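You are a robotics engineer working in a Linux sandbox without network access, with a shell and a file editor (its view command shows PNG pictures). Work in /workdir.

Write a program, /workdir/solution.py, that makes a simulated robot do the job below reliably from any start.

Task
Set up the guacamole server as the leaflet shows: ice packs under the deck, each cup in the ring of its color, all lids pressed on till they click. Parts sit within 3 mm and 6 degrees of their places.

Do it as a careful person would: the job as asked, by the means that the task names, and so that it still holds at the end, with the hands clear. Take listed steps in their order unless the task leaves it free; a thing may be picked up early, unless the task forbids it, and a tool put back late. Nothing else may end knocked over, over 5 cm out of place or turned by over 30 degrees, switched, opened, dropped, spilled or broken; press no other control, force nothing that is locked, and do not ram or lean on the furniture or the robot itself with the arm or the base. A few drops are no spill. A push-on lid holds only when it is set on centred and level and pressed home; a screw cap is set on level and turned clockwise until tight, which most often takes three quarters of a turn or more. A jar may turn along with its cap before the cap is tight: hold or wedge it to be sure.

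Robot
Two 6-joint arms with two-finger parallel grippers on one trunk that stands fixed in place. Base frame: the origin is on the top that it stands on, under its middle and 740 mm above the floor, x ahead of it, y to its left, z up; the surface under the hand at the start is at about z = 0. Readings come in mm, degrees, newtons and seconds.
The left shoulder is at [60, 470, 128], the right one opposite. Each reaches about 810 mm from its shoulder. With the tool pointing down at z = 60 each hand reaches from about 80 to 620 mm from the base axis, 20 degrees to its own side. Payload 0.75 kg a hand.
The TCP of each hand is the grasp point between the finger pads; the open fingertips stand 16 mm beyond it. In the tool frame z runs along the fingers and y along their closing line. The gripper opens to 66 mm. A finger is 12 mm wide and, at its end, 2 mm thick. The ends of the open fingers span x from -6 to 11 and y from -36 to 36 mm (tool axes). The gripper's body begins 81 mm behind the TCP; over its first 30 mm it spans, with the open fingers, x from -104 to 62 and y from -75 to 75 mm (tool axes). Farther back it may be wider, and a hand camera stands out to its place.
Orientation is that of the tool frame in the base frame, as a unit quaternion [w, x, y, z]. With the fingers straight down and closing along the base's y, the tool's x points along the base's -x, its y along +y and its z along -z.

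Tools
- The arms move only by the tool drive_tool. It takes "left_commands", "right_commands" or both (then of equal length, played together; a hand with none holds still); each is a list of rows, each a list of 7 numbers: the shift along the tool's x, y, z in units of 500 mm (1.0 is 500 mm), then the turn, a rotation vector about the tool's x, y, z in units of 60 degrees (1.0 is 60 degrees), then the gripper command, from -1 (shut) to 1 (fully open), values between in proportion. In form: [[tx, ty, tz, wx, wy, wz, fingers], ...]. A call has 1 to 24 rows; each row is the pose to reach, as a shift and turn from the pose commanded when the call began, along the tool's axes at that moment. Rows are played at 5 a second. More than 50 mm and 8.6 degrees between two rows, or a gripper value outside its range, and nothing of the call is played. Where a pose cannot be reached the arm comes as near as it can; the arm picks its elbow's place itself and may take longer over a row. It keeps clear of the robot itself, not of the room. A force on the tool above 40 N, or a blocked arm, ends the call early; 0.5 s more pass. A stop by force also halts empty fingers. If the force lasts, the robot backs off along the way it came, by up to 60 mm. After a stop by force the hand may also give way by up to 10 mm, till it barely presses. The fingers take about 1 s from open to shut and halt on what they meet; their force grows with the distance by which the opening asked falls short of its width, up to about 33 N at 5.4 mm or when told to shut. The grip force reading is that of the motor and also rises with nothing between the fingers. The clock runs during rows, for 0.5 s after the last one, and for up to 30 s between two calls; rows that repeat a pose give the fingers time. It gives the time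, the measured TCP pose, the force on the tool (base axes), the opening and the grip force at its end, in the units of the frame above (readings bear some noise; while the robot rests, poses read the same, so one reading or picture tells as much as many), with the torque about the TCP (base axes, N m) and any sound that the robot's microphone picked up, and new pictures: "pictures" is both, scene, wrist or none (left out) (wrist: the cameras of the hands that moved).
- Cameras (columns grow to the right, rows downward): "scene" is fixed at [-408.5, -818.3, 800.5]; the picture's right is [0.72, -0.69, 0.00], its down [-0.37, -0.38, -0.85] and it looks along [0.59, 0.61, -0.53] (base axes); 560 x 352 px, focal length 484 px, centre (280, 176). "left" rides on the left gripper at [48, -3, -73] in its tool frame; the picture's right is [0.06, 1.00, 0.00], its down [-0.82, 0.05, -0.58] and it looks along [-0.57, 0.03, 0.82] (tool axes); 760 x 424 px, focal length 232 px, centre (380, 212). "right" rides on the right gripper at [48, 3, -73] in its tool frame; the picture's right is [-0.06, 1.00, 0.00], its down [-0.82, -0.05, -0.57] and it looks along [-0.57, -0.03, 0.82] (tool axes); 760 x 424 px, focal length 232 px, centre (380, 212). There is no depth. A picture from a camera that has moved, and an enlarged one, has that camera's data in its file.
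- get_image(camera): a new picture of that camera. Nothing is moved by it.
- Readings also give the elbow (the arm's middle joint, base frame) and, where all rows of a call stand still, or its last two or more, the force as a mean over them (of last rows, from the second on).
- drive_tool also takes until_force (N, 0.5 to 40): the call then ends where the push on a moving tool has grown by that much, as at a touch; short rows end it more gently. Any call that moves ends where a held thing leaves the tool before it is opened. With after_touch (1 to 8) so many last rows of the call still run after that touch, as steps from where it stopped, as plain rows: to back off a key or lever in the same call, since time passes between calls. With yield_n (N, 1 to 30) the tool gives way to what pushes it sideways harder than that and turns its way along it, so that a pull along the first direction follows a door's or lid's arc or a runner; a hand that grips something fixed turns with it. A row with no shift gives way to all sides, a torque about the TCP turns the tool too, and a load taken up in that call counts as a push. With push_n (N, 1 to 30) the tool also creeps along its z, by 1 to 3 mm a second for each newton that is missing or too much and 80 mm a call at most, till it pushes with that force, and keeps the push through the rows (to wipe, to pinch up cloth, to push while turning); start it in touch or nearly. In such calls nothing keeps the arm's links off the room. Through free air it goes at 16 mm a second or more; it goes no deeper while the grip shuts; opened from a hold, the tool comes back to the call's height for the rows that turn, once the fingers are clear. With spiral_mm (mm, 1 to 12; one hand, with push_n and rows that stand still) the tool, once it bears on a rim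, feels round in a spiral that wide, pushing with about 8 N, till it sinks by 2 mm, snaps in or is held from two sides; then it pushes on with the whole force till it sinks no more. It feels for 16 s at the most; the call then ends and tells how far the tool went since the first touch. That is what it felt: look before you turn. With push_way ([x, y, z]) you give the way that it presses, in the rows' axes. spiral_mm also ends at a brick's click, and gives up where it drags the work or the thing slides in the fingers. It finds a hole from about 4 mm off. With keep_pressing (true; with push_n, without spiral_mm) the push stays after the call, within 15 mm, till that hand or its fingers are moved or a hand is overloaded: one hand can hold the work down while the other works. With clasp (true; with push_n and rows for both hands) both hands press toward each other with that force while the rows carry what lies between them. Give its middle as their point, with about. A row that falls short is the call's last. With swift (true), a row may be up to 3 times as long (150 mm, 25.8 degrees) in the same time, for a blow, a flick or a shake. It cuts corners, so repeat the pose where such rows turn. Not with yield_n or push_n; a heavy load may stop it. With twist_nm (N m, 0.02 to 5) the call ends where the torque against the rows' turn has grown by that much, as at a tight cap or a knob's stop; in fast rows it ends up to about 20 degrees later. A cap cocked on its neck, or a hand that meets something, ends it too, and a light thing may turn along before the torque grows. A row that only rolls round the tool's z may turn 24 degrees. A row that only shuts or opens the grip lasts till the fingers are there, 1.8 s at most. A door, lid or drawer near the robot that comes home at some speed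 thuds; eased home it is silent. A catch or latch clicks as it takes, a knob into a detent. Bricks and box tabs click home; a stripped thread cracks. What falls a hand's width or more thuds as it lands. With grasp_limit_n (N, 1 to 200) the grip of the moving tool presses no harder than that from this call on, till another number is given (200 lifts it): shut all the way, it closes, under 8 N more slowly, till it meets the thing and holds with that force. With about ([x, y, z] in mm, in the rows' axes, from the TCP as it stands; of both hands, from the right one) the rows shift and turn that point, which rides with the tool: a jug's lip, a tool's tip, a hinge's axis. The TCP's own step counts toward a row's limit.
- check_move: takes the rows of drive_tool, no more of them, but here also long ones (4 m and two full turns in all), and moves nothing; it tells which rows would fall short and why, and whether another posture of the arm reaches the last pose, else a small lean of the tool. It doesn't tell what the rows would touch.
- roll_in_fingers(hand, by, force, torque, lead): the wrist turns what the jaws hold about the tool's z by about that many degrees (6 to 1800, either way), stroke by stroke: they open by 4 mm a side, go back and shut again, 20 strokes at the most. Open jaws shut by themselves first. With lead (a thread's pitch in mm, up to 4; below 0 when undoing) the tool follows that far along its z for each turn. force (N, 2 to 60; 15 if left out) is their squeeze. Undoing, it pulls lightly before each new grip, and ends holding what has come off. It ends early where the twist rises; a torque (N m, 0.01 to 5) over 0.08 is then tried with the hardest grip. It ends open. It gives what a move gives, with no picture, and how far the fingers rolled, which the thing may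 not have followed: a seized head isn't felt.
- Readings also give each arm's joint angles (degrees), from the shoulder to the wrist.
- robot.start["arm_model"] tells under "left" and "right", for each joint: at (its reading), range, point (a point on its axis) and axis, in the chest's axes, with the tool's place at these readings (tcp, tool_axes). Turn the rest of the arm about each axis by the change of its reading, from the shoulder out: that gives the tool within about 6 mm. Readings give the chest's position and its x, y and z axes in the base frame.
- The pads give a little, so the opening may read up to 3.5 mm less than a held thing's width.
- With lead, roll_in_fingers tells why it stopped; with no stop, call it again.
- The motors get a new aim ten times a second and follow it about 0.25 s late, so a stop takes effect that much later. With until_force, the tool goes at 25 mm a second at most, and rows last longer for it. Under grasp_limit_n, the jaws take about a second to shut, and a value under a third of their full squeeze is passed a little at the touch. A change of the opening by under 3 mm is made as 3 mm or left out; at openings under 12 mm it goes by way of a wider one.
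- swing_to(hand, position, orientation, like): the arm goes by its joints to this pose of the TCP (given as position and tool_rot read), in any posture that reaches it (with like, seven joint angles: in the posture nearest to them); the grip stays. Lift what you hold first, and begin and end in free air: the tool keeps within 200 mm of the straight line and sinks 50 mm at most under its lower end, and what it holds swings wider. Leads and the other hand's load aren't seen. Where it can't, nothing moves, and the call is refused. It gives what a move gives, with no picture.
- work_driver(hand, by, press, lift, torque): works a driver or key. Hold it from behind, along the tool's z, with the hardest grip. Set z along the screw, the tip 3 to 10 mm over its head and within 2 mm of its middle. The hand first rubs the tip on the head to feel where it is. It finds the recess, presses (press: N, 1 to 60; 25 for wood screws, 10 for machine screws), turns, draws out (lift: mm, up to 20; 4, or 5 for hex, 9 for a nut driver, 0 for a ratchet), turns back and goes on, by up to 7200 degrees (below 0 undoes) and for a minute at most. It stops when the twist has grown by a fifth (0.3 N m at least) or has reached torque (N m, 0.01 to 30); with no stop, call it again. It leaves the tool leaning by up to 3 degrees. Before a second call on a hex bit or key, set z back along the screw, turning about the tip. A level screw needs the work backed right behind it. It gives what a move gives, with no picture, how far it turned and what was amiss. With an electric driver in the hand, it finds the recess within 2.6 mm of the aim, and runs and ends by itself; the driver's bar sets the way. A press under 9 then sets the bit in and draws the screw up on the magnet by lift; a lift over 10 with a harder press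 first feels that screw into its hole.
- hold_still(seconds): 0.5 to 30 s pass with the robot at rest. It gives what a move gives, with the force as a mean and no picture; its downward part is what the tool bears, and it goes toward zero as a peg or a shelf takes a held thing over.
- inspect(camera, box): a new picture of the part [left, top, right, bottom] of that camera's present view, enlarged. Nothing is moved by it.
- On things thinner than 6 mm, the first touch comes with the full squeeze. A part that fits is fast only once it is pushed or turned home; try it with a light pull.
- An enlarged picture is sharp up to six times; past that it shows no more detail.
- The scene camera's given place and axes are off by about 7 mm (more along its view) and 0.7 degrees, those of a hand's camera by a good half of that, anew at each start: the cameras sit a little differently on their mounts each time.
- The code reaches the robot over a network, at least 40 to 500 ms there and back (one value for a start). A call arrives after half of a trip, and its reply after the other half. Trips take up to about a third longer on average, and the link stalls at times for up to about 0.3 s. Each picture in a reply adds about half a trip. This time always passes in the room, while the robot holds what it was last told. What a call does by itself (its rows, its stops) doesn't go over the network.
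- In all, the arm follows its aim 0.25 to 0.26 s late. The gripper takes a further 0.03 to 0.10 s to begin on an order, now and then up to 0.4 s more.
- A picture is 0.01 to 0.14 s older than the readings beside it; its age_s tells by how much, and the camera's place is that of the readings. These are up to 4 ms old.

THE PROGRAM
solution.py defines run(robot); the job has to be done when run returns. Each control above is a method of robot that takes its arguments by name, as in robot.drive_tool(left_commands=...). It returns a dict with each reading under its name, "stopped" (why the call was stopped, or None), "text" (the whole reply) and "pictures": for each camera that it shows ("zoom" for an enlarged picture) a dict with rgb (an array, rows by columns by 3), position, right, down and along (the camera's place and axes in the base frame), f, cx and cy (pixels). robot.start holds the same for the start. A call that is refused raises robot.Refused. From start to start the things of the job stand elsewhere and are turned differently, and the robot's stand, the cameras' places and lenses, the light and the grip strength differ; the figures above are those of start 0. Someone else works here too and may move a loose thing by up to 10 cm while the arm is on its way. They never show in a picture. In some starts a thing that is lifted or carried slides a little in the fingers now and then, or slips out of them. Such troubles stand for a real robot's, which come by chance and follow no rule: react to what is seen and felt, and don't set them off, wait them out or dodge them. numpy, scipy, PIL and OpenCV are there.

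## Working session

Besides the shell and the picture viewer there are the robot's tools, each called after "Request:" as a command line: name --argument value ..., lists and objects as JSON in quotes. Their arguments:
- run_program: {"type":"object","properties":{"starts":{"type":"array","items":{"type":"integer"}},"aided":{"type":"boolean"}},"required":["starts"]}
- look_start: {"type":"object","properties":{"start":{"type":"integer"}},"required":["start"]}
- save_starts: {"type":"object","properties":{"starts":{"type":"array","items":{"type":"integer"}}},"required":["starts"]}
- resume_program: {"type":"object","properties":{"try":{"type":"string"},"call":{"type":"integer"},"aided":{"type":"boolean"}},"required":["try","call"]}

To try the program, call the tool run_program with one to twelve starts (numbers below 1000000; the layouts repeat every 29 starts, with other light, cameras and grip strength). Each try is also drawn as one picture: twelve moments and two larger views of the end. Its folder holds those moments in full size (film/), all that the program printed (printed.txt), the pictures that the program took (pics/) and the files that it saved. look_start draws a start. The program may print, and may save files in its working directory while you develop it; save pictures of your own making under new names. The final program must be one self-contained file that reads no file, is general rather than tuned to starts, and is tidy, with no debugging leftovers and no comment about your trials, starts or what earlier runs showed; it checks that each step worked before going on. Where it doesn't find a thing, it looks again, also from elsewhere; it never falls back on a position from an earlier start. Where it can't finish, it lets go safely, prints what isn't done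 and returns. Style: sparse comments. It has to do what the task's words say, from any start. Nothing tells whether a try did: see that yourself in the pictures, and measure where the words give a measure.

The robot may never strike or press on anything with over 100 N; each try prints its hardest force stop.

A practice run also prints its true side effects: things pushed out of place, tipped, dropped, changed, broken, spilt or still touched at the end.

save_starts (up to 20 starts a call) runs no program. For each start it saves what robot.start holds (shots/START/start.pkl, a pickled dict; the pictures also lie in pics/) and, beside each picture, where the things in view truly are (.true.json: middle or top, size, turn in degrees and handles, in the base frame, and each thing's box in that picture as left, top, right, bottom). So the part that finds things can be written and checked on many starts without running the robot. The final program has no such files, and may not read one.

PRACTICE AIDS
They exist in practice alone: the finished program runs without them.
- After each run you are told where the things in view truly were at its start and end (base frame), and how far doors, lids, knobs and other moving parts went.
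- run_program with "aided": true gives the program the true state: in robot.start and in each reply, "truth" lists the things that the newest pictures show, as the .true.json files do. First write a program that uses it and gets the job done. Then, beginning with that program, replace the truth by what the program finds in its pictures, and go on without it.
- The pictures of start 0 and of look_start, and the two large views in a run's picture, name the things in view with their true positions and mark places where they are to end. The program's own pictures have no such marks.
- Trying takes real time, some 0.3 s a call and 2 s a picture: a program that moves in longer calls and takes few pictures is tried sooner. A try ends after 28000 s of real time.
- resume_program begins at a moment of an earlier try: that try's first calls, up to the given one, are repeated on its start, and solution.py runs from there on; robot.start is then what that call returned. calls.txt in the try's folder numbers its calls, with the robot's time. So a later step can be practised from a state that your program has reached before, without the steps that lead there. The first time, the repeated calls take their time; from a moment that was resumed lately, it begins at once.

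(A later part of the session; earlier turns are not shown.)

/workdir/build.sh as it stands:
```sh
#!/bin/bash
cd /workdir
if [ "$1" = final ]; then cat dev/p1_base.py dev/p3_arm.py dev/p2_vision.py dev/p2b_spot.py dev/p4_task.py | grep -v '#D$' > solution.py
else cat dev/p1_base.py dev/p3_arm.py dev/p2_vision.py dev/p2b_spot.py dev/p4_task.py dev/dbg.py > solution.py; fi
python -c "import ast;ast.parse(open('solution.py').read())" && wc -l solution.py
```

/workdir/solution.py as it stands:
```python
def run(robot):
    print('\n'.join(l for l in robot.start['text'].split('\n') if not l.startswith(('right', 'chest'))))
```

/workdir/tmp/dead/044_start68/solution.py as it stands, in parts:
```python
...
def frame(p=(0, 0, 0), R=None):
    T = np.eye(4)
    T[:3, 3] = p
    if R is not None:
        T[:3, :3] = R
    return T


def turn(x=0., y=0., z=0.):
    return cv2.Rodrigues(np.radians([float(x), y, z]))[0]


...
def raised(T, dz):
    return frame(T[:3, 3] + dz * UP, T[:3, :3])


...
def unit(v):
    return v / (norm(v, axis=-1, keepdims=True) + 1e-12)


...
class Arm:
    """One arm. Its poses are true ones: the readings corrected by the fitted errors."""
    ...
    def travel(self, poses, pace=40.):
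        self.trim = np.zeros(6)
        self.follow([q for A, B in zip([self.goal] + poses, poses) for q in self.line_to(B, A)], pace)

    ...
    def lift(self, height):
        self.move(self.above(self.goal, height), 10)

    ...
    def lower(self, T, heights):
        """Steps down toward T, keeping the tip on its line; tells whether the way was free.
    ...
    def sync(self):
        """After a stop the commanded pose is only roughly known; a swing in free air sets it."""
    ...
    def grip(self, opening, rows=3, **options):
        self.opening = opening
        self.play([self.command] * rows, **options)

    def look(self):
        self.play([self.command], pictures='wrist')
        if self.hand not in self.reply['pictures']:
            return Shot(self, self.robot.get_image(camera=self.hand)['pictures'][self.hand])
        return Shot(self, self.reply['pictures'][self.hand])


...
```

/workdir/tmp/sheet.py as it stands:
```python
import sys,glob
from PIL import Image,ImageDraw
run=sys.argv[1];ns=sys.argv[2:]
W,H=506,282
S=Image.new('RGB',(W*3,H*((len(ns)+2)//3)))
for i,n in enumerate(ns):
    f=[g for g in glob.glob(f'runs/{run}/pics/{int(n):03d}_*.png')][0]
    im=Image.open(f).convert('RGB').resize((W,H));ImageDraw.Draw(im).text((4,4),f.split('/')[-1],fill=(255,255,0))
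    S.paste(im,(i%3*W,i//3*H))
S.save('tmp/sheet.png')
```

View /workdir/tmp/sheet.png

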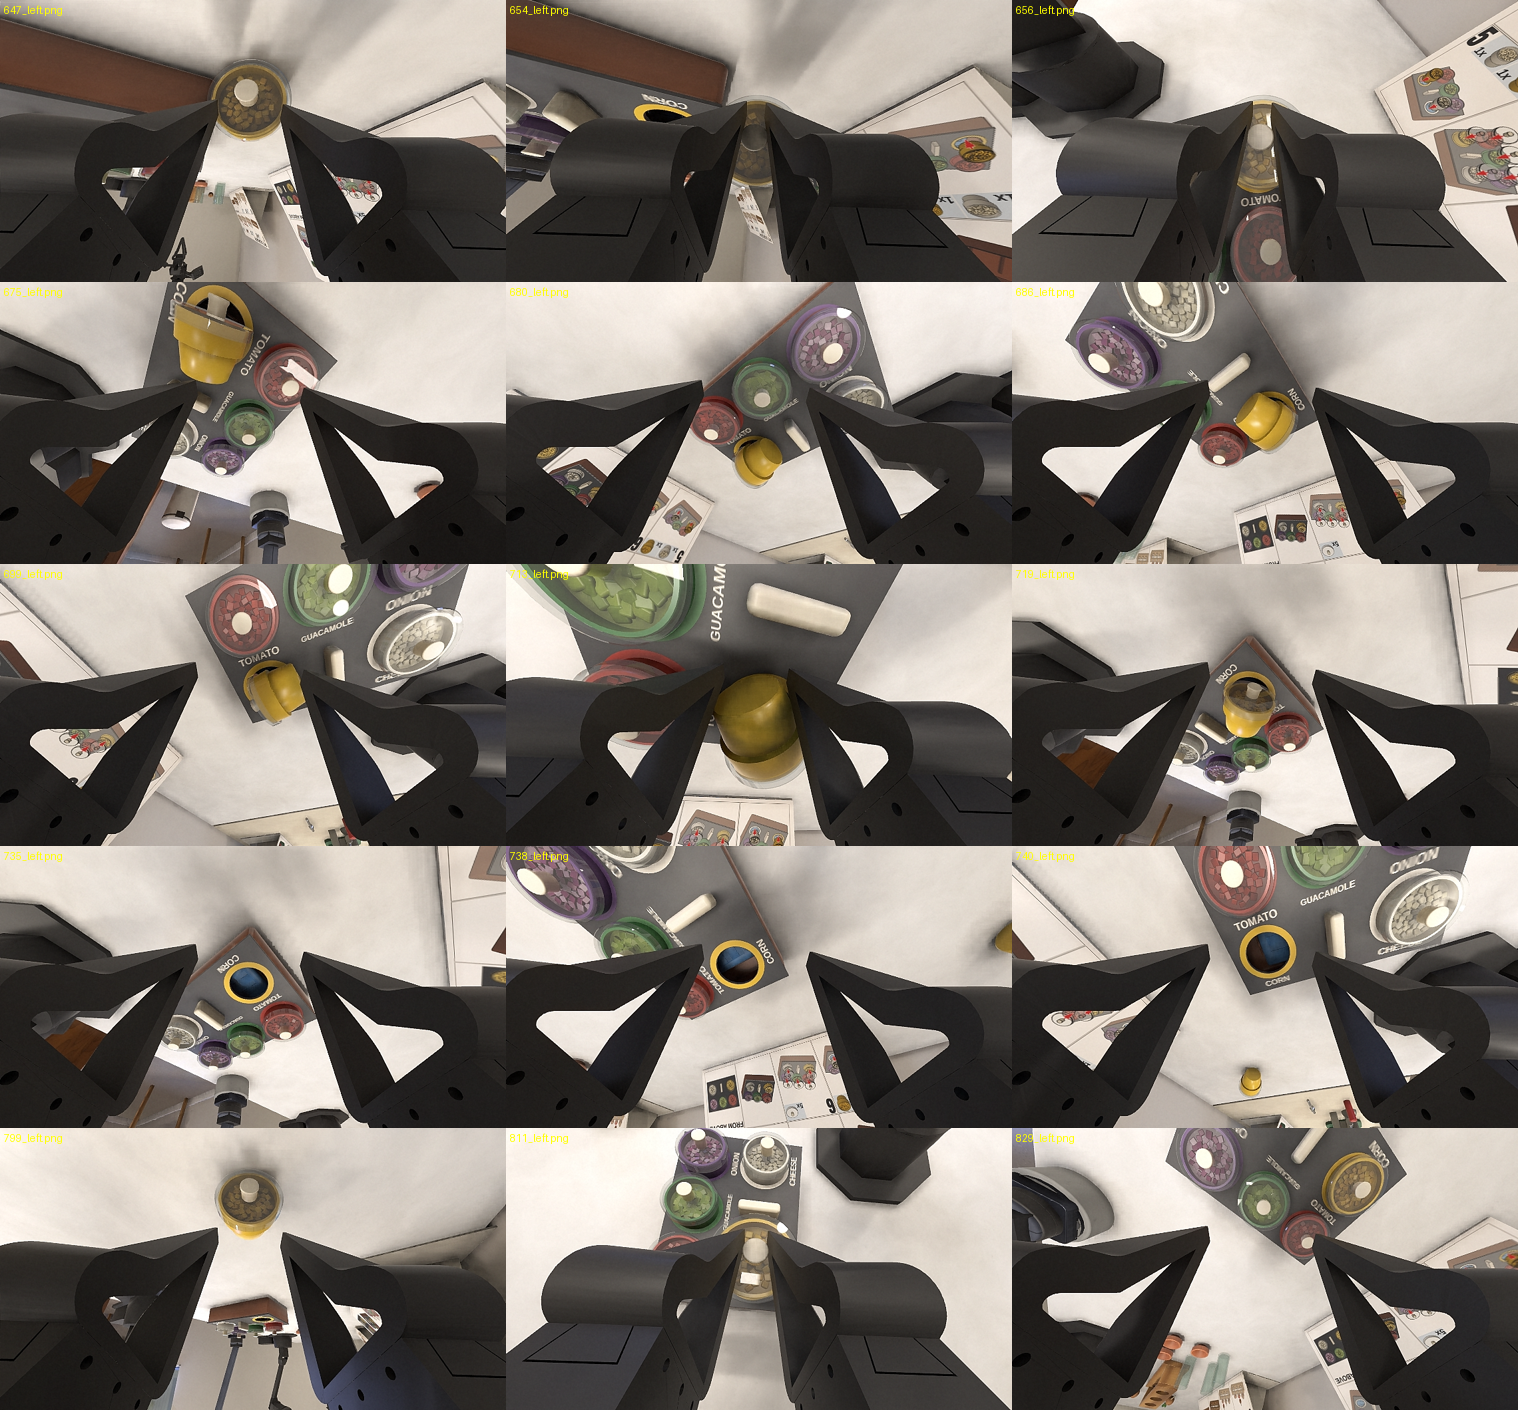

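Request:
resume_program --try "050_start1009" --call 529

```text
start 1009: the program ran to its end; ended at 1045 s after 0 calls; force stops 0; side effects: server yellow lid is still touched; picture: runs/056_start1009/film.png
truly, at the start (base frame, mm): ice tub middle [235.0, 244.0, 25.0], turned 176.0 degrees; ice pack middle [511.0, 483.0, 10.0], turned -135.0 degrees; ice pack middle [439.0, 299.0, 10.0], turned 26.0 degrees; cup deck middle [308.0, 558.0, 18.0], turned 0.0 degrees; green cup middle [539.0, -82.0, 23.0], turned 76.0 degrees; red cup middle [420.0, -53.0, 23.0], turned 109.0 degrees; purple cup middle [134.0, -263.0, 23.0], turned -142.0 degrees; yellow cup middle [482.0, -173.0, 23.0], turned -66.0 degrees; white cup middle [218.0, 27.0, 23.0], turned -11.0 degrees; cup lid middle [333.0, 48.0, 11.0], turned 115.0 degrees; cup lid middle [123.0, -137.0, 11.0], turned 45.0 degrees; cup lid middle [289.0, -189.0, 11.0], turned -6.0 degrees; cup lid middle [384.0, -163.0, 11.0], turned 91.0 degrees; cup lid middle [457.0, 102.0, 11.0], turned 137.0 degrees; tall glass middle [427.0, -380.0, 45.0], turned -90.0 degrees; tall glass middle [342.0, -380.0, 45.0], turned -90.0 degrees
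truly, at the end (base frame, mm): ice tub middle [236.0, 238.0, 25.0], turned 178.0 degrees; cup deck middle [236.0, 238.0, 61.0], turned 178.0 degrees; green cup middle [234.0, 193.0, 51.0], turned -76.0 degrees; red cup middle [306.0, 189.0, 51.0], turned 147.0 degrees; purple cup middle [163.0, 196.0, 51.0], turned 68.0 degrees; yellow cup middle [445.0, 323.0, 27.0], turned -27.0 degrees; white cup middle [166.0, 273.0, 51.0], turned -37.0 degrees; cup lid middle [166.0, 273.0, 78.0], turned 95.0 degrees; cup lid middle [163.0, 196.0, 78.0], turned 70.0 degrees; cup lid middle [234.0, 193.0, 78.0], turned 3.0 degrees; cup lid middle [306.0, 189.0, 79.0], turned 148.0 degrees; cup lid middle [450.0, 348.0, 34.0], turned 145.0 degrees; tall glass middle [342.0, -380.0, 45.0], turned -90.0 degrees; sprouting rack middle [317.0, -570.0, 41.0], turned -90.0 degrees; pit collar middle [254.0, -380.0, 12.0], turned -90.0 degrees; tall glass middle [427.0, -380.0, 45.0], turned -90.0 degrees
time_s: 1044.6
left_position: [308.5, 191.4, 96.4]
left_tool_rot: [-0.011, 0.387, 0.922, -0.001]
left_ft_force: [-0.4, 0.2, 7.1]
left_wrist_torque: [0.2, 0.04, -0.01]
left_gripper_width: 14.1
left_grasp_force: 33.2
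left_joint angles: [47.9, 8.3, 0.0, 105.3, 0.7, 67.5, 2.1]
left_elbow: [129.1, 393.9, 416.0]
left joints allow a turn about the tool's z of: [170.0, -170.0]
heard: thud
```

```bash
cd /workdir; grep -l "left its ring" runs/*/printed.txt; grep -c "thud" runs/0[3-4]*/log.txt | grep -v ':0' | tr '\n' ' '; ls -d runs/*/ | wc -l; ./build.sh final; cat >> solution.py <<'EOF'


def run(robot):
    class R:
        Refused = robot.Refused
        def __getattr__(s, n): return getattr(robot, n)
    r = R(); r.start = dict(robot.start); r.start['pictures'] = robot.get_image(camera='left')['pictures']
    arm = Arm(r, 'left'); arm.sync(); arm.opening = 40
    w, *v = [-0.012, 0.387, 0.922, -0.003]
    T = frame((237, 194, 95.5), turn(*(unit(np.array(v)) * 2 * np.degrees(np.arctan2(norm(v), w)))))
    def show(tag):
        arm.look(); print(tag, arm.width, [(t['name'], t['centre'], t['tilt']) for t in arm.reply['truth'] if norm(np.array(t['centre'][:2]) - [235, 192]) < 15])
    arm.travel([raised(T, 100), raised(T, 40)], 30); arm.lower(T, (25, 15)); show('before')
    arm.lower(T, (5, 0)); arm.grip(0, 6); show('gripped'); arm.lift(15); show('lifted')
EOF
```

```text
runs/023_start0/printed.txt
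runs/024_start22/printed.txt
runs/050_start1009/printed.txt
runs/036_start35/log.txt:2 124
1442 solution.py
```

Request:
resume_program --try "050_start1009" --call 771 --aided true

```text
start 1009: the program ran to its end; ended at 1675 s after 12 calls; force stops 0; side effects: server purple lid is still touched; picture: runs/057_start1009/film.png
truly, at the start (base frame, mm): ice tub middle [235.0, 244.0, 25.0], turned 176.0 degrees; ice pack middle [511.0, 483.0, 10.0], turned -135.0 degrees; ice pack middle [439.0, 299.0, 10.0], turned 26.0 degrees; cup deck middle [308.0, 558.0, 18.0], turned 0.0 degrees; green cup middle [539.0, -82.0, 23.0], turned 76.0 degrees; red cup middle [420.0, -53.0, 23.0], turned 109.0 degrees; purple cup middle [134.0, -263.0, 23.0], turned -142.0 degrees; yellow cup middle [482.0, -173.0, 23.0], turned -66.0 degrees; white cup middle [218.0, 27.0, 23.0], turned -11.0 degrees; cup lid middle [333.0, 48.0, 11.0], turned 115.0 degrees; cup lid middle [123.0, -137.0, 11.0], turned 45.0 degrees; cup lid middle [289.0, -189.0, 11.0], turned -6.0 degrees; cup lid middle [384.0, -163.0, 11.0], turned 91.0 degrees; cup lid middle [457.0, 102.0, 11.0], turned 137.0 degrees; tall glass middle [427.0, -380.0, 45.0], turned -90.0 degrees; tall glass middle [342.0, -380.0, 45.0], turned -90.0 degrees
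truly, at the end (base frame, mm): ice tub middle [236.0, 238.0, 25.0], turned 178.0 degrees; cup deck middle [236.0, 238.0, 61.0], turned 178.0 degrees; green cup middle [234.0, 191.0, 51.0], turned -77.0 degrees; red cup middle [306.0, 191.0, 51.0], turned 146.0 degrees; purple cup middle [163.0, 194.0, 51.0], turned 72.0 degrees; yellow cup middle [309.0, 269.0, 51.0], turned -159.0 degrees; white cup middle [164.0, 273.0, 51.0], turned -28.0 degrees; cup lid middle [164.0, 273.0, 78.0], turned 104.0 degrees; cup lid middle [163.0, 194.0, 78.0], turned 74.0 degrees; cup lid middle [236.0, 190.0, 96.0], turned 3.0 degrees; cup lid middle [306.0, 191.0, 78.0], turned 147.0 degrees; cup lid middle [309.0, 269.0, 78.0], turned 8.0 degrees; tall glass middle [342.0, -380.0, 45.0], turned -90.0 degrees; sprouting rack middle [317.0, -570.0, 41.0], turned -90.0 degrees; pit collar middle [254.0, -380.0, 12.0], turned -90.0 degrees; tall glass middle [427.0, -380.0, 45.0], turned -90.0 degrees
before 40.0 [('green cup', [235.0, 192.0, 51.0], 0), ('cup lid', [235.0, 192.0, 79.0], 0)]
gripped 14.1 [('green cup', [234.0, 191.0, 51.0], 0), ('cup lid', [234.0, 191.0, 79.0], 0)]
lifted 14.1 [('green cup', [234.0, 191.0, 51.0], 0), ('cup lid', [236.0, 191.0, 95.0], 0)]
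```

```bash
cd /workdir; python tmp/sheet.py 050_start1009 709 713 716 725 729 732; cat > solution.py <<'EOF'
def run(robot):
    print('\n'.join(l for l in robot.start['text'].split('\n') if not l.startswith(('right', 'chest'))))
EOF
```

```text
(no output)
```

View /workdir/tmp/sheet.png

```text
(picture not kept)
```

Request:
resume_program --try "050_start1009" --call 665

```text
start 1009: the program ran to its end; ended at 1400 s after 0 calls; force stops 0; side effects: none; picture: runs/058_start1009/film.png
truly, at the start (base frame, mm): ice tub middle [235.0, 244.0, 25.0], turned 176.0 degrees; ice pack middle [511.0, 483.0, 10.0], turned -135.0 degrees; ice pack middle [439.0, 299.0, 10.0], turned 26.0 degrees; cup deck middle [308.0, 558.0, 18.0], turned 0.0 degrees; green cup middle [539.0, -82.0, 23.0], turned 76.0 degrees; red cup middle [420.0, -53.0, 23.0], turned 109.0 degrees; purple cup middle [134.0, -263.0, 23.0], turned -142.0 degrees; yellow cup middle [482.0, -173.0, 23.0], turned -66.0 degrees; white cup middle [218.0, 27.0, 23.0], turned -11.0 degrees; cup lid middle [333.0, 48.0, 11.0], turned 115.0 degrees; cup lid middle [123.0, -137.0, 11.0], turned 45.0 degrees; cup lid middle [289.0, -189.0, 11.0], turned -6.0 degrees; cup lid middle [384.0, -163.0, 11.0], turned 91.0 degrees; cup lid middle [457.0, 102.0, 11.0], turned 137.0 degrees; tall glass middle [427.0, -380.0, 45.0], turned -90.0 degrees; tall glass middle [342.0, -380.0, 45.0], turned -90.0 degrees
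truly, at the end (base frame, mm): ice tub middle [236.0, 238.0, 25.0], turned 178.0 degrees; ice pack middle [290.0, 235.0, 16.0], turned -2.0 degrees; cup deck middle [236.0, 239.0, 61.0], turned 178.0 degrees; green cup middle [234.0, 192.0, 51.0], turned -76.0 degrees; red cup middle [307.0, 189.0, 51.0], turned 147.0 degrees; purple cup middle [162.0, 196.0, 51.0], turned 69.0 degrees; yellow cup middle [301.0, 263.0, 77.0], turned -61.0 degrees; white cup middle [164.0, 275.0, 51.0], turned -37.0 degrees; cup lid middle [164.0, 275.0, 78.0], turned 95.0 degrees; cup lid middle [162.0, 196.0, 78.0], turned 71.0 degrees; cup lid middle [233.0, 192.0, 79.0], turned 5.0 degrees; cup lid middle [307.0, 189.0, 78.0], turned 148.0 degrees; cup lid middle [324.0, 277.0, 77.0], turned 118.0 degrees; tall glass middle [342.0, -380.0, 45.0], turned -90.0 degrees; sprouting rack middle [317.0, -570.0, 41.0], turned -90.0 degrees; pit collar middle [254.0, -380.0, 12.0], turned -90.0 degrees
time_s: 1399.2
left_position: [306.9, 226.3, 148.3]
left_tool_rot: [-0.007, -0.54, 0.841, 0.013]
left_ft_force: [-4.1, 4.6, -0.3]
left_mean force: [-4.05, 4.22, -0.81]
left_wrist_torque: [0.08, 0.07, -0.05]
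left_gripper_width: 65.9
left_grasp_force: 0.0
left_joint angles: [44.4, 0.7, 0.0, 104.6, 0.4, 76.3, 109.7]
left_elbow: [104.9, 426.1, 427.1]
left joints allow a turn about the tool's z of: [280.0, -60.0]
```

```bash
cd /workdir; cat dev/p2_vision.py
```

```text
# ---------------------------------------------------------------- pictures

FINGER_HULLS = [np.array([(8.5, 0, 16), (8.5, 2.5, 16), (-2, 0, 16), (-28, 7, -57), (19, 24, -33), (19, 6, -38)]),
                np.array([(25, 7, -44), (25, 25, -42), (25.5, 29, -47), (22, 30, -56), (15, 34, -69), (-28, 7, -57),
                          (-20, 7, -72)])]
# hue, its tolerance, least and greatest saturation
HUES = {'red': (1, 9, .35, 1), 'brown': (18, 7, .22, 1), 'yellow': (44, 7, .42, 1), 'green': (100, 35, .22, 1),
        'blue': (212, 8, .35, 1), 'purple': (298, 38, .12, 1), 'cream': (48, 15, .05, .26)}


def camera_pose(picture):
    U, _, V = np.linalg.svd(np.column_stack([picture['right'], picture['down'], picture['along']]))
    return frame(picture['position'], U @ V)


def sample(image, pixels, how=cv2.INTER_LINEAR):
    return cv2.remap(image, np.clip(pixels, -9, 9999).astype(np.float32), None, how)


def blur(image, sigma):
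    return cv2.GaussianBlur(image.astype(np.float32), (0, 0), sigma)


class Shot:
    """A picture of a hand camera, with the posture it was taken in."""

    def __init__(self, arm, picture):
        self.arm, self.q, self.width = arm, arm.q, arm.width
        self.f, self.centre = picture['f'], np.array([picture['cx'], picture['cy']]) - 0.5
        self.image = blur(np.asarray(picture['rgb']), 0.7)
        self.update()
        shades = self.image[self.free > 0][::5]
        light = np.median(shades[shades.min(1) >= np.percentile(shades.min(1), 60)], axis=0)
        arm.casts.append(light / light.mean())
        self.white = np.median(arm.casts[:9], axis=0) * light.mean()

    @property
    def balanced(self):
        """The picture with the table's shade as 1; an overexposed channel counts as the brightest."""
        shades = np.float32(self.image / self.white)
        return np.where(self.image > 249, shades.max(2, keepdims=True), shades)

    def packed_masks(self):
        hue, saturation, value = cv2.split(cv2.cvtColor(self.balanced, cv2.COLOR_RGB2HSV))
        masks = {name: (abs(wrap(hue - middle)) < spread) & (saturation > least) & (saturation <= most)
                 for name, (middle, spread, least, most) in HUES.items()}
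        masks['cream'] &= value > 0.5
        masks.update(grey=(saturation < 0.06) & (value > 0.6), white=(saturation < 0.1) & (value > 0.8),
                     dark=(saturation < 0.2) & (value < 0.68))
        masks['edge'] = np.hypot(*np.gradient(np.log(blur(self.image.mean(2), 1.2) + 10))) > 0.013
        masks['plain'] = masks['grey'] & ~masks['edge']
        masks['light'] = (saturation < 0.2) & (value > 0.55)
        masks['even'] = masks['light'] & ~masks['edge']
        shaped = np.uint8((saturation < 0.26) & (value > 0.45) & ~masks['plain'])
        masks['pale'] = (blur(shaped, 4) > 0.45) & (saturation < 0.26) & (value > 0.35)
        return {name: np.packbits(mask, axis=1) for name, mask in masks.items()}

    def mask(self, name):
        return np.unpackbits(self.packed_masks[name], axis=1, count=self.free.shape[1])

    def update(self):
        self.pose = self.arm.camera_at(self.q)
        fingers = np.zeros(self.image.shape[:2], np.uint8)
        for side, hull in itertools.product((-1, 1), FINGER_HULLS):
            corners = self.project((hull + [0, self.width / 2, 0]) * [1, side, 1], self.arm.mount)
            cv2.fillConvexPoly(fingers, cv2.convexHull(np.clip(corners, -9000, 9000).astype(np.int32)), 1)
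        self.free = cv2.erode(1 - fingers, np.ones((7, 7)), borderValue=0)

    def project(self, points, pose=None):
        pose = self.pose if pose is None else pose
        seen = (points - pose[:3, 3]) @ pose[:3, :3]
        return seen[..., :2] / np.maximum(seen[..., 2:], 1) * self.f + self.centre

    def shows(self, points):
        return sample(self.free, self.project(points)[None], cv2.INTER_NEAREST)[0] > 0

    def across(self, edges):
        """Pixels of the edge points, and unit steps across the edges toward their inside."""
        points, along, inward = edges[:, 0], edges[:, 1], edges[:, 2]
        pixels = self.project(points)
        normals = unit(self.project(points + 0.2 * along) - pixels)[:, ::-1] * [-1, 1]
        sides = ((self.project(points + 0.2 * inward) - pixels) * normals).sum(1)
        return pixels, normals * np.where(sides < 0, -1, 1)[:, None]

    def misses(self, edges, reach, least=8):
        """For each edge point: pixels to the edge in the picture (nan if none), and pixels per mm of shift."""
        pixels, normals = self.across(edges)
        steps = np.arange(-reach - 1.5, reach + 1.51, 0.5)
        lines = pixels[:, None] + steps[:, None] * normals[:, None]
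        aside = (normals[:, ::-1] * [-1, 1])[:, None]
        shades = sum(sample(self.image, lines + k * aside, cv2.INTER_CUBIC) for k in (-1, 0, 1)) / 3
        strength = norm(shades[:, 4:] - shades[:, :-4], axis=2)
        level = np.einsum('nkc,nc->nk', np.log(abs(shades) / self.white + 0.08), edges[:, 3])
        coloured = (edges[:, 3].any(1) & (edges[:, 3].sum(1) == 0))[:, None]
        fitting = (level[:, 4:] - level[:, :-4] >= 0.07 * coloured) & ((level[:, 4:] > 0.17) | ~coloured)
        fitting &= sample(self.free, lines[:, 2:-2], cv2.INTER_NEAREST) > 0
        inner = strength[:, 1:-1]
        peaks = (inner >= strength[:, :-2]) & (inner > strength[:, 2:]) & fitting[:, 1:-1]
        score = peaks * (inner > least) * np.sqrt(inner)
        score = score * np.exp(-0.5 * (steps[3:-3] / reach) ** 2)
        best = score.argmax(1)
        a, b, c = (strength[np.arange(len(best)), best + k] for k in range(3))
        miss = steps[best + 3] + 0.25 * (a - c) / np.minimum(a - 2 * b + c, -1e-6)
        rates = ((self.project(edges[:, :1] + 0.01 * np.eye(3)) - pixels[:, None]) * normals[:, None]).sum(2) * 100
        return np.where(score.max(1) > 0, miss, np.nan), rates


# ---------------------------------------------------------------- the parts and their outlines

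SIZES = {'tub': (230, 166, 50), 'deck': (230, 166, 12), 'pack': (52, 130, 20), 'cup': (57, 57, 46), 'lid': (64, 64, 9),
         'closed cup': (64, 64, 48)}
RADII = {'tub': 140, 'deck': 142, 'pack': 70, 'cup': 29, 'lid': 32, 'closed cup': 32, 'ring': 33, 'blob': 30}
LID_ON_CUP = 39
RINGS = {'purple': (72, 46), 'red': (-72, 46), 'green': (0, 46), 'white': (72, -33), 'yellow': (-72, -33)}
TINTS = {'purple': (0, -1, 1), 'red': (2, -1, -1), 'green': (-1, 2, -1), 'white': (0, 0, 0), 'yellow': (1, 1, -2)}
BODY_COLOURS = {'tub': 'brown', 'pack': 'blue'}
DARKER = (-1, -1, -1)
FINGER_EDGES = [((8.73, 2.78, 15.37), (16.97, 20.11, -24.99), (-1, 0, 0), 16),
                ((4.81, -0.06, 16.12), (-0.04, -0.12, 15.99), (0, 1, 0), 3),
                ((-2.34, 0.29, 12.46), (-24.68, 6.54, -48.61), (0, 1, 0), 16),
                ((24.87, 17.44, -42.7), (25.0, 23.42, -42.24), (-1, 0, -1), 5),
                ((16.45, 7.68, -55.16), (7.14, 7.52, -55.23), (0, 0, -1), 6),
                ((9.29, 7.4, -41.41), (7.11, 6.26, -30.06), (1, 1, 0), 6)]


def edge_points(points, along, inward, contrast):
    """For each point of an edge: place, direction, way to the inside, and how the colour changes that way."""
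    return np.stack(np.broadcast_arrays(points, along, inward, contrast), axis=1)


def line(a, b, inward, count, contrast):
    return edge_points(np.linspace(a, b, count), unit(np.subtract(b, a)), inward, contrast)


def circle(centre, radius, count, contrast):
    angles = np.linspace(0, 2 * np.pi, count, endpoint=False)
    out = np.column_stack([np.cos(angles), np.sin(angles), 0 * angles])
    return edge_points(centre + radius * out, np.cross(UP, out), -out, contrast)


def arc(z, radius, contrast, eye, low=-np.inf, high=np.inf):
    """A circle, as far as the slant of the view is in that range; above zero it is seen from over its inside."""
    edges = circle((0, 0, z), radius, 48, contrast)
    rays = eye - edges[:, 0]
    slant = (rays * edges[:, 2]).sum(1) / rays[:, 2]
    return edges[(slant > low) & (slant < high)]


def flanks(heights, radii, contrast, eye):
    """The two straight edges of a round body that is seen from its side."""
    if norm(eye[:2]) < max(abs(eye[2]), 40):
        return []
    spread = np.degrees(np.arccos(radii[0] / norm(eye[:2])))
    outs = [turn(z=bearing(eye) + side * spread)[:, 0] for side in (-1, 1)]
    return [line(*(np.outer(radii, out) + np.outer(heights, UP)), -out, 4, contrast) for out in outs]


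def knob_outline(z, eye):
    """A lid is clear but for its knob."""
    foot = arc(z + 9, 7, (0, 0, 0), eye, high=-0.12 if norm(eye - z * UP) < 125 else -0.35)
    return np.vstack([arc(z + 20.4, 8.05, (0, 0, 0), eye), foot])


def box_outline(half, top, rounding, eye, contrast):
    sides = []
    for k, sign in itertools.product((0, 1), (-1, 1)):
        out, along = sign * np.eye(3)[k], (half[1 - k] - 10) * np.eye(3)[1 - k]
        if eye @ out < half[k]:
            axis = (half[k] - rounding) * out + (top - rounding) * UP
            normal = unit((eye - axis) @ UP * out - (eye - axis) @ out * UP)
            middle = axis + rounding * normal
            sides.append(line(middle - along, middle + along, -normal, 24, contrast))
    return np.vstack(sides)


def placed(T, edges):
    edges = edges.copy()
    edges[:, :3] = edges[:, :3] @ T[:3, :3].T
    edges[:, 0] += T[:3, 3]
    return edges


class Thing:
    """A part; the origin of its pose is the middle of its foot."""

    def __init__(self, kind, pose, colour=None):
        self.kind, self.colour = kind, colour
        self.base, self.on_base = None, pose

    @property
    def name(self):
        return f'{self.colour} {self.kind}' if self.colour else self.kind

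    @property
    def radius(self):
        return RADII[self.kind] + 30 * self.tipped

    @property
    def tipped(self):
        return self.pose[2, 2] < 0.97

    @property
    def pose(self):
        return self.base.pose @ self.on_base if self.base else self.on_base

    @pose.setter
    def pose(self, T):
        self.on_base = inv(self.base.pose) @ T if self.base else T

    def ride_on(self, base):
        """From now on the part moves with that part or arm; with None it stands free."""
        self.base, self.pose = base, self.pose

    @property
    def place(self):
        return self.pose[:2, 3]

    def outline(self, eye):
        if self.kind == 'tub':
            return box_outline((115.1, 83.1), 49.8, 1, eye, (0, -1, -1))
        if self.kind == 'pack':
            return box_outline((26, 65), 20, 2.5, eye, (-1, 0, 1))
        if self.kind == 'deck':
            rings = [circle((*RINGS[colour], 12), 33, 32, np.add(TINTS[colour], 0.3)) for colour in RINGS]
            return np.vstack(rings + [box_outline((114.8, 82.8), 12, 0, eye, DARKER)])
        if self.kind == 'lid':
            return knob_outline(0, eye)
        tint = np.multiply(TINTS[self.colour], 3)
        lifted = self.pose[2, 3] > 10
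        edges = [arc(26.3, 28.3, tint, eye, -0.28, 0)]
        if lifted or self.colour != 'white':  # a white rim does not show against the table
            edges.append(arc(45.8, 28.3, tint, eye, low=0))
        if lifted:
            edges.append(arc(1, 19.8, tint, eye, high=-0.45))
        if self.tipped:
            edges += flanks((28, 38), (28.3, 28.3), tint, eye) + flanks((3, 16), (20.4, 22.8), tint, eye)
        if self.kind == 'closed cup':
            edges += [knob_outline(LID_ON_CUP, eye)] * int(eye[2] > 30)
        elif eye[2] > 60 and (lifted or norm(eye) < 200 or self.colour == 'white'):
            edges.append(arc(46, 25.7, DARKER, eye, high=0.7))
        return np.vstack(edges)

    def hull(self, margin=0.):
        """Points round the part's foot and top."""
        *half, top = SIZES[self.kind] / np.array([2, 2, 1])
        ring = circle((0, 0, 0), 1, 32, DARKER)[:, 0]
        if self.kind in SYMMETRY:
            ring /= abs(ring).max(1, keepdims=True)
        ring[:, :2] *= np.add(half, margin)
        return apply(self.pose, np.vstack([ring, ring + top * UP]))

    def gap(self, points):
        """About how far the points are outside the part."""
        x, y, z = np.moveaxis(apply(inv(self.pose), points), -1, 0)
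        out = np.hypot(x, y)

        def block(half_x, half_y, top, middle=0):
            return np.max([abs(x) - half_x, abs(y - middle) - half_y, z - top], axis=0)

        if self.kind == 'tub':
            gap = np.maximum(block(115, 83, 50), -block(111, 79, 500))
        elif self.kind == 'deck':
            holes = np.max([25 - np.hypot(x - u, y - v) for u, v in RINGS.values()], axis=0)
            gap = np.minimum(np.max([block(115, 83, 12), holes, 8 - z], axis=0), block(6, 23, 35, -32))
        elif self.kind == 'pack':
            gap = block(26, 65, 20)
        elif self.kind == 'cup':
            gap = np.maximum(out - np.where(z > 26, 28.3, 22), z - 46)
        else:
            top = SIZES[self.kind][2]
            gap = np.minimum(np.maximum(out - 32, z - top), np.maximum(out - 8, z - top - 12))
        return np.maximum(gap, -z)

    def edges_in(self, shot, others=()):
        eye = shot.pose[:3, 3]
        edges = placed(self.pose, self.outline(apply(inv(self.pose), eye)))
        edges = edges[shot.shows(edges[:, 0])]
        for other in others:
            if other is not self and norm(other.place - self.place) < other.radius + self.radius + 40:
                rays = edges[:, :1] + np.arange(3, 120, 2.5)[:, None] * unit(eye - edges[:, :1])
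                edges = edges[(other.gap(rays) > 0.8).all(1)]
        return edges


# ---------------------------------------------------------------- fitting

def equations(shot, edges, reach, about, least=8):
    """Weighted linear equations for the shift and turn that bring the edges onto the picture's."""
    if not len(edges):
        return np.zeros((0, 6)), np.zeros(0)
    miss, rates = shot.misses(edges, reach, least)
    found = ~np.isnan(miss)
    rows = np.hstack([rates, np.radians(np.cross(edges[:, 0] - about, rates))])[found]
    weights = 1 / np.sqrt(1 + (miss[found] * 4 / reach) ** 2) / 0.7
    return rows * weights[:, None], miss[found] * weights


def support(thing, shots, others=()):
    """The share of the part's outline that the pictures bear out; a box needs that of its sides and of its ends."""
    hits, sideways = [], []
    for shot in shots:
        edges = thing.edges_in(shot, others)
        if len(edges):
            hit = abs(shot.misses(edges, 2)[0]) < 1
            if thing.kind in BODY_COLOURS:
                pixels, normals = shot.across(edges)
                hit &= sample(shot.mask(BODY_COLOURS[thing.kind]), (pixels - 5 * normals)[None])[0] == 0
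            hits.extend(hit)
            sideways.extend(abs(edges[:, 1] @ thing.pose[:3, :2]) > 0.7)
    share = sum(hits) / max(len(hits), 14)
    if share and thing.kind in SYMMETRY:
        share = min(share, *(np.float32(hits) @ sideways + 2) / (np.sum(sideways, axis=0) + 2))
    return share


def fit(thing, shots, spread, others=(), pivot=None, reaches=(9, 7, 5, 4, 3, 2, 2)):
    """Moves the part onto its edges in the pictures; spread tells how freely, in the pivot's axes."""
    pivot = thing.pose if pivot is None else pivot
    on_pivot, axes, step = inv(pivot) @ thing.pose, np.kron(np.eye(2), pivot[:3, :3]), np.zeros(6)
    prior = axes @ np.diag(np.array(spread, float) ** -2) @ axes.T
    for reach in reaches:
        parts = [equations(shot, thing.edges_in(shot, others), reach, pivot[:3, 3] + step[:3]) for shot in shots]
        A, b = np.vstack([rows for rows, _ in parts]), np.concatenate([miss for _, miss in parts])
        step += np.linalg.solve(A.T @ A + prior, A.T @ b - prior @ step)
        thing.pose = nudged(pivot, step) @ on_pivot
    return support(thing, shots, others)


def fit_mount(shot):
    """Finds where the camera sits on the hand from the outline of the open fingers."""
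    arm, half = shot.arm, np.array([0, shot.width / 2, 0])
    edges = np.vstack([line((a + half) * side, (b + half) * side, inward * side, count, DARKER)
                       for a, b, inward, count in FINGER_EDGES for side in np.array([[1, 1, 1], [1, -1, 1]])])
    shot.pose, shot.free = arm.mount, np.ones_like(shot.free)
    shifts = np.array(list(itertools.product(np.arange(-10.5, 11, 1.5), repeat=3)))
    pixels, normals = shot.project(edges[:, 0] + shifts[:, None]), shot.across(edges)[1]
    dark = blur(np.clip((85 - shot.image.max(2)) / 30, 0, 1), 3)
    score = (sample(dark, pixels + 4 * normals) - sample(dark, pixels - 4 * normals)).sum(1)
    step = np.append(shifts[score.argmax()], [0, 0, 0])
    prior = np.diag(np.array([4, 4, 4, .3, .3, .3]) ** -2)
    for reach in (9, 6, 4, 3, 2, 2):
        A, b = equations(shot, placed(nudged(frame(), step), edges), reach, step[:3], 50)
        step += np.linalg.solve(A.T @ A + prior, A.T @ b - prior @ step)
    arm.mount = inv(nudged(frame(), step)) @ arm.mount
    shot.update()


ERROR_SPREAD = np.array([1, 1, 1, 3, 3, 3, 7, 7, 2, .4, .4, .3, .3])
SHOT_SPREAD = np.array([.2, .2, .2, .06, .06, .06])


def adjust(arms, shots, things, measure, loose=30.):
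    """One least-squares step for the arms' errors and the places of things that stand on the table."""
    size = len(ERROR_SPREAD)
    prior = np.concatenate([np.tile(ERROR_SPREAD, len(arms)), np.full(3 * len(things), loose)]) ** -2
    H = np.diag(prior)
    g = -prior * np.concatenate([arm.errors for arm in arms] + [np.zeros(3 * len(things))])
    for shot in shots:
        arm, eye = shot.arm, shot.pose[:3, 3]
        blocks = [measure(shot, thing) for thing in things]
        A, b = np.vstack([rows for rows, _ in blocks]), np.concatenate([miss for _, miss in blocks])
        J, first = np.zeros((len(b), len(g))), size * arms.index(arm)
        J[:, first:first + size] = -A @ np.array([offset(arm.camera_at(shot.q, arm.errors + e), shot.pose)
                                                  for e in 0.01 * np.eye(size)]).T * 100
        row = 0
        for k, (thing, (rows, _)) in enumerate(zip(things, blocks)):
            spin = rows[:, 5] + np.radians(np.cross(eye - thing.pose[:3, 3], rows[:, :3])[:, 2])
            first = size * len(arms) + 3 * k
            J[row:row + len(rows), first:first + 3] = np.column_stack([rows[:, :2], spin])
            row += len(rows)
        slack = J.T @ A @ inv(A.T @ A + np.diag(SHOT_SPREAD ** -2)) @ A.T
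        H += (J.T - slack) @ J
        g += (J.T - slack) @ b
    step = np.linalg.solve(H, g)
    for arm, change in zip(arms, step[:size * len(arms)].reshape(-1, size)):
        arm.errors = arm.errors + change
    for thing, (x, y, yaw) in zip(things, step[size * len(arms):].reshape(-1, 3)):
        thing.pose = nudged(thing.pose, np.array([x, y, 0, 0, 0, yaw]))
    for shot in shots:
        shot.pose = shot.arm.camera_at(shot.q)
```

Request:
resume_program --try "050_start1009" --call 654

```text
start 1009: the program ran to its end; ended at 1369 s after 0 calls; force stops 0; side effects: server yellow is still touched; picture: runs/059_start1009/film.png
truly, at the start (base frame, mm): ice tub middle [235.0, 244.0, 25.0], turned 176.0 degrees; ice pack middle [511.0, 483.0, 10.0], turned -135.0 degrees; ice pack middle [439.0, 299.0, 10.0], turned 26.0 degrees; cup deck middle [308.0, 558.0, 18.0], turned 0.0 degrees; green cup middle [539.0, -82.0, 23.0], turned 76.0 degrees; red cup middle [420.0, -53.0, 23.0], turned 109.0 degrees; purple cup middle [134.0, -263.0, 23.0], turned -142.0 degrees; yellow cup middle [482.0, -173.0, 23.0], turned -66.0 degrees; white cup middle [218.0, 27.0, 23.0], turned -11.0 degrees; cup lid middle [333.0, 48.0, 11.0], turned 115.0 degrees; cup lid middle [123.0, -137.0, 11.0], turned 45.0 degrees; cup lid middle [289.0, -189.0, 11.0], turned -6.0 degrees; cup lid middle [384.0, -163.0, 11.0], turned 91.0 degrees; cup lid middle [457.0, 102.0, 11.0], turned 137.0 degrees; tall glass middle [427.0, -380.0, 45.0], turned -90.0 degrees; tall glass middle [342.0, -380.0, 45.0], turned -90.0 degrees
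truly, at the end (base frame, mm): ice tub middle [236.0, 238.0, 25.0], turned 178.0 degrees; cup deck middle [236.0, 239.0, 61.0], turned 178.0 degrees; green cup middle [234.0, 192.0, 51.0], turned -76.0 degrees; red cup middle [307.0, 189.0, 51.0], turned 147.0 degrees; purple cup middle [162.0, 196.0, 51.0], turned 69.0 degrees; yellow cup middle [301.0, 264.0, 77.0], turned -62.0 degrees; white cup middle [164.0, 275.0, 51.0], turned -37.0 degrees; cup lid middle [164.0, 275.0, 78.0], turned 95.0 degrees; cup lid middle [162.0, 196.0, 78.0], turned 71.0 degrees; cup lid middle [233.0, 192.0, 79.0], turned 5.0 degrees; cup lid middle [307.0, 189.0, 78.0], turned 148.0 degrees; cup lid middle [324.0, 277.0, 77.0], turned 118.0 degrees; tall glass middle [342.0, -380.0, 45.0], turned -90.0 degrees; sprouting rack middle [317.0, -570.0, 41.0], turned -90.0 degrees; pit collar middle [254.0, -380.0, 12.0], turned -90.0 degrees; tall glass middle [427.0, -380.0, 45.0], turned -90.0 degrees
time_s: 1369.0
left_position: [278.0, 260.8, 78.6]
left_tool_rot: [-0.024, -0.084, 0.995, 0.044]
left_ft_force: [-0.1, -0.8, 4.7]
left_mean force: [0.14, -1.18, 4.32]
left_wrist_torque: [0.15, 0.19, -0.01]
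left_gripper_width: 40.0
left_grasp_force: 0.3
left_joint angles: [44.6, 0.4, 0.0, 119.6, -1.2, 65.5, 54.7]
left_elbow: [103.9, 427.1, 428.1]
left joints allow a turn about the tool's z of: [230.0, -120.0]
```

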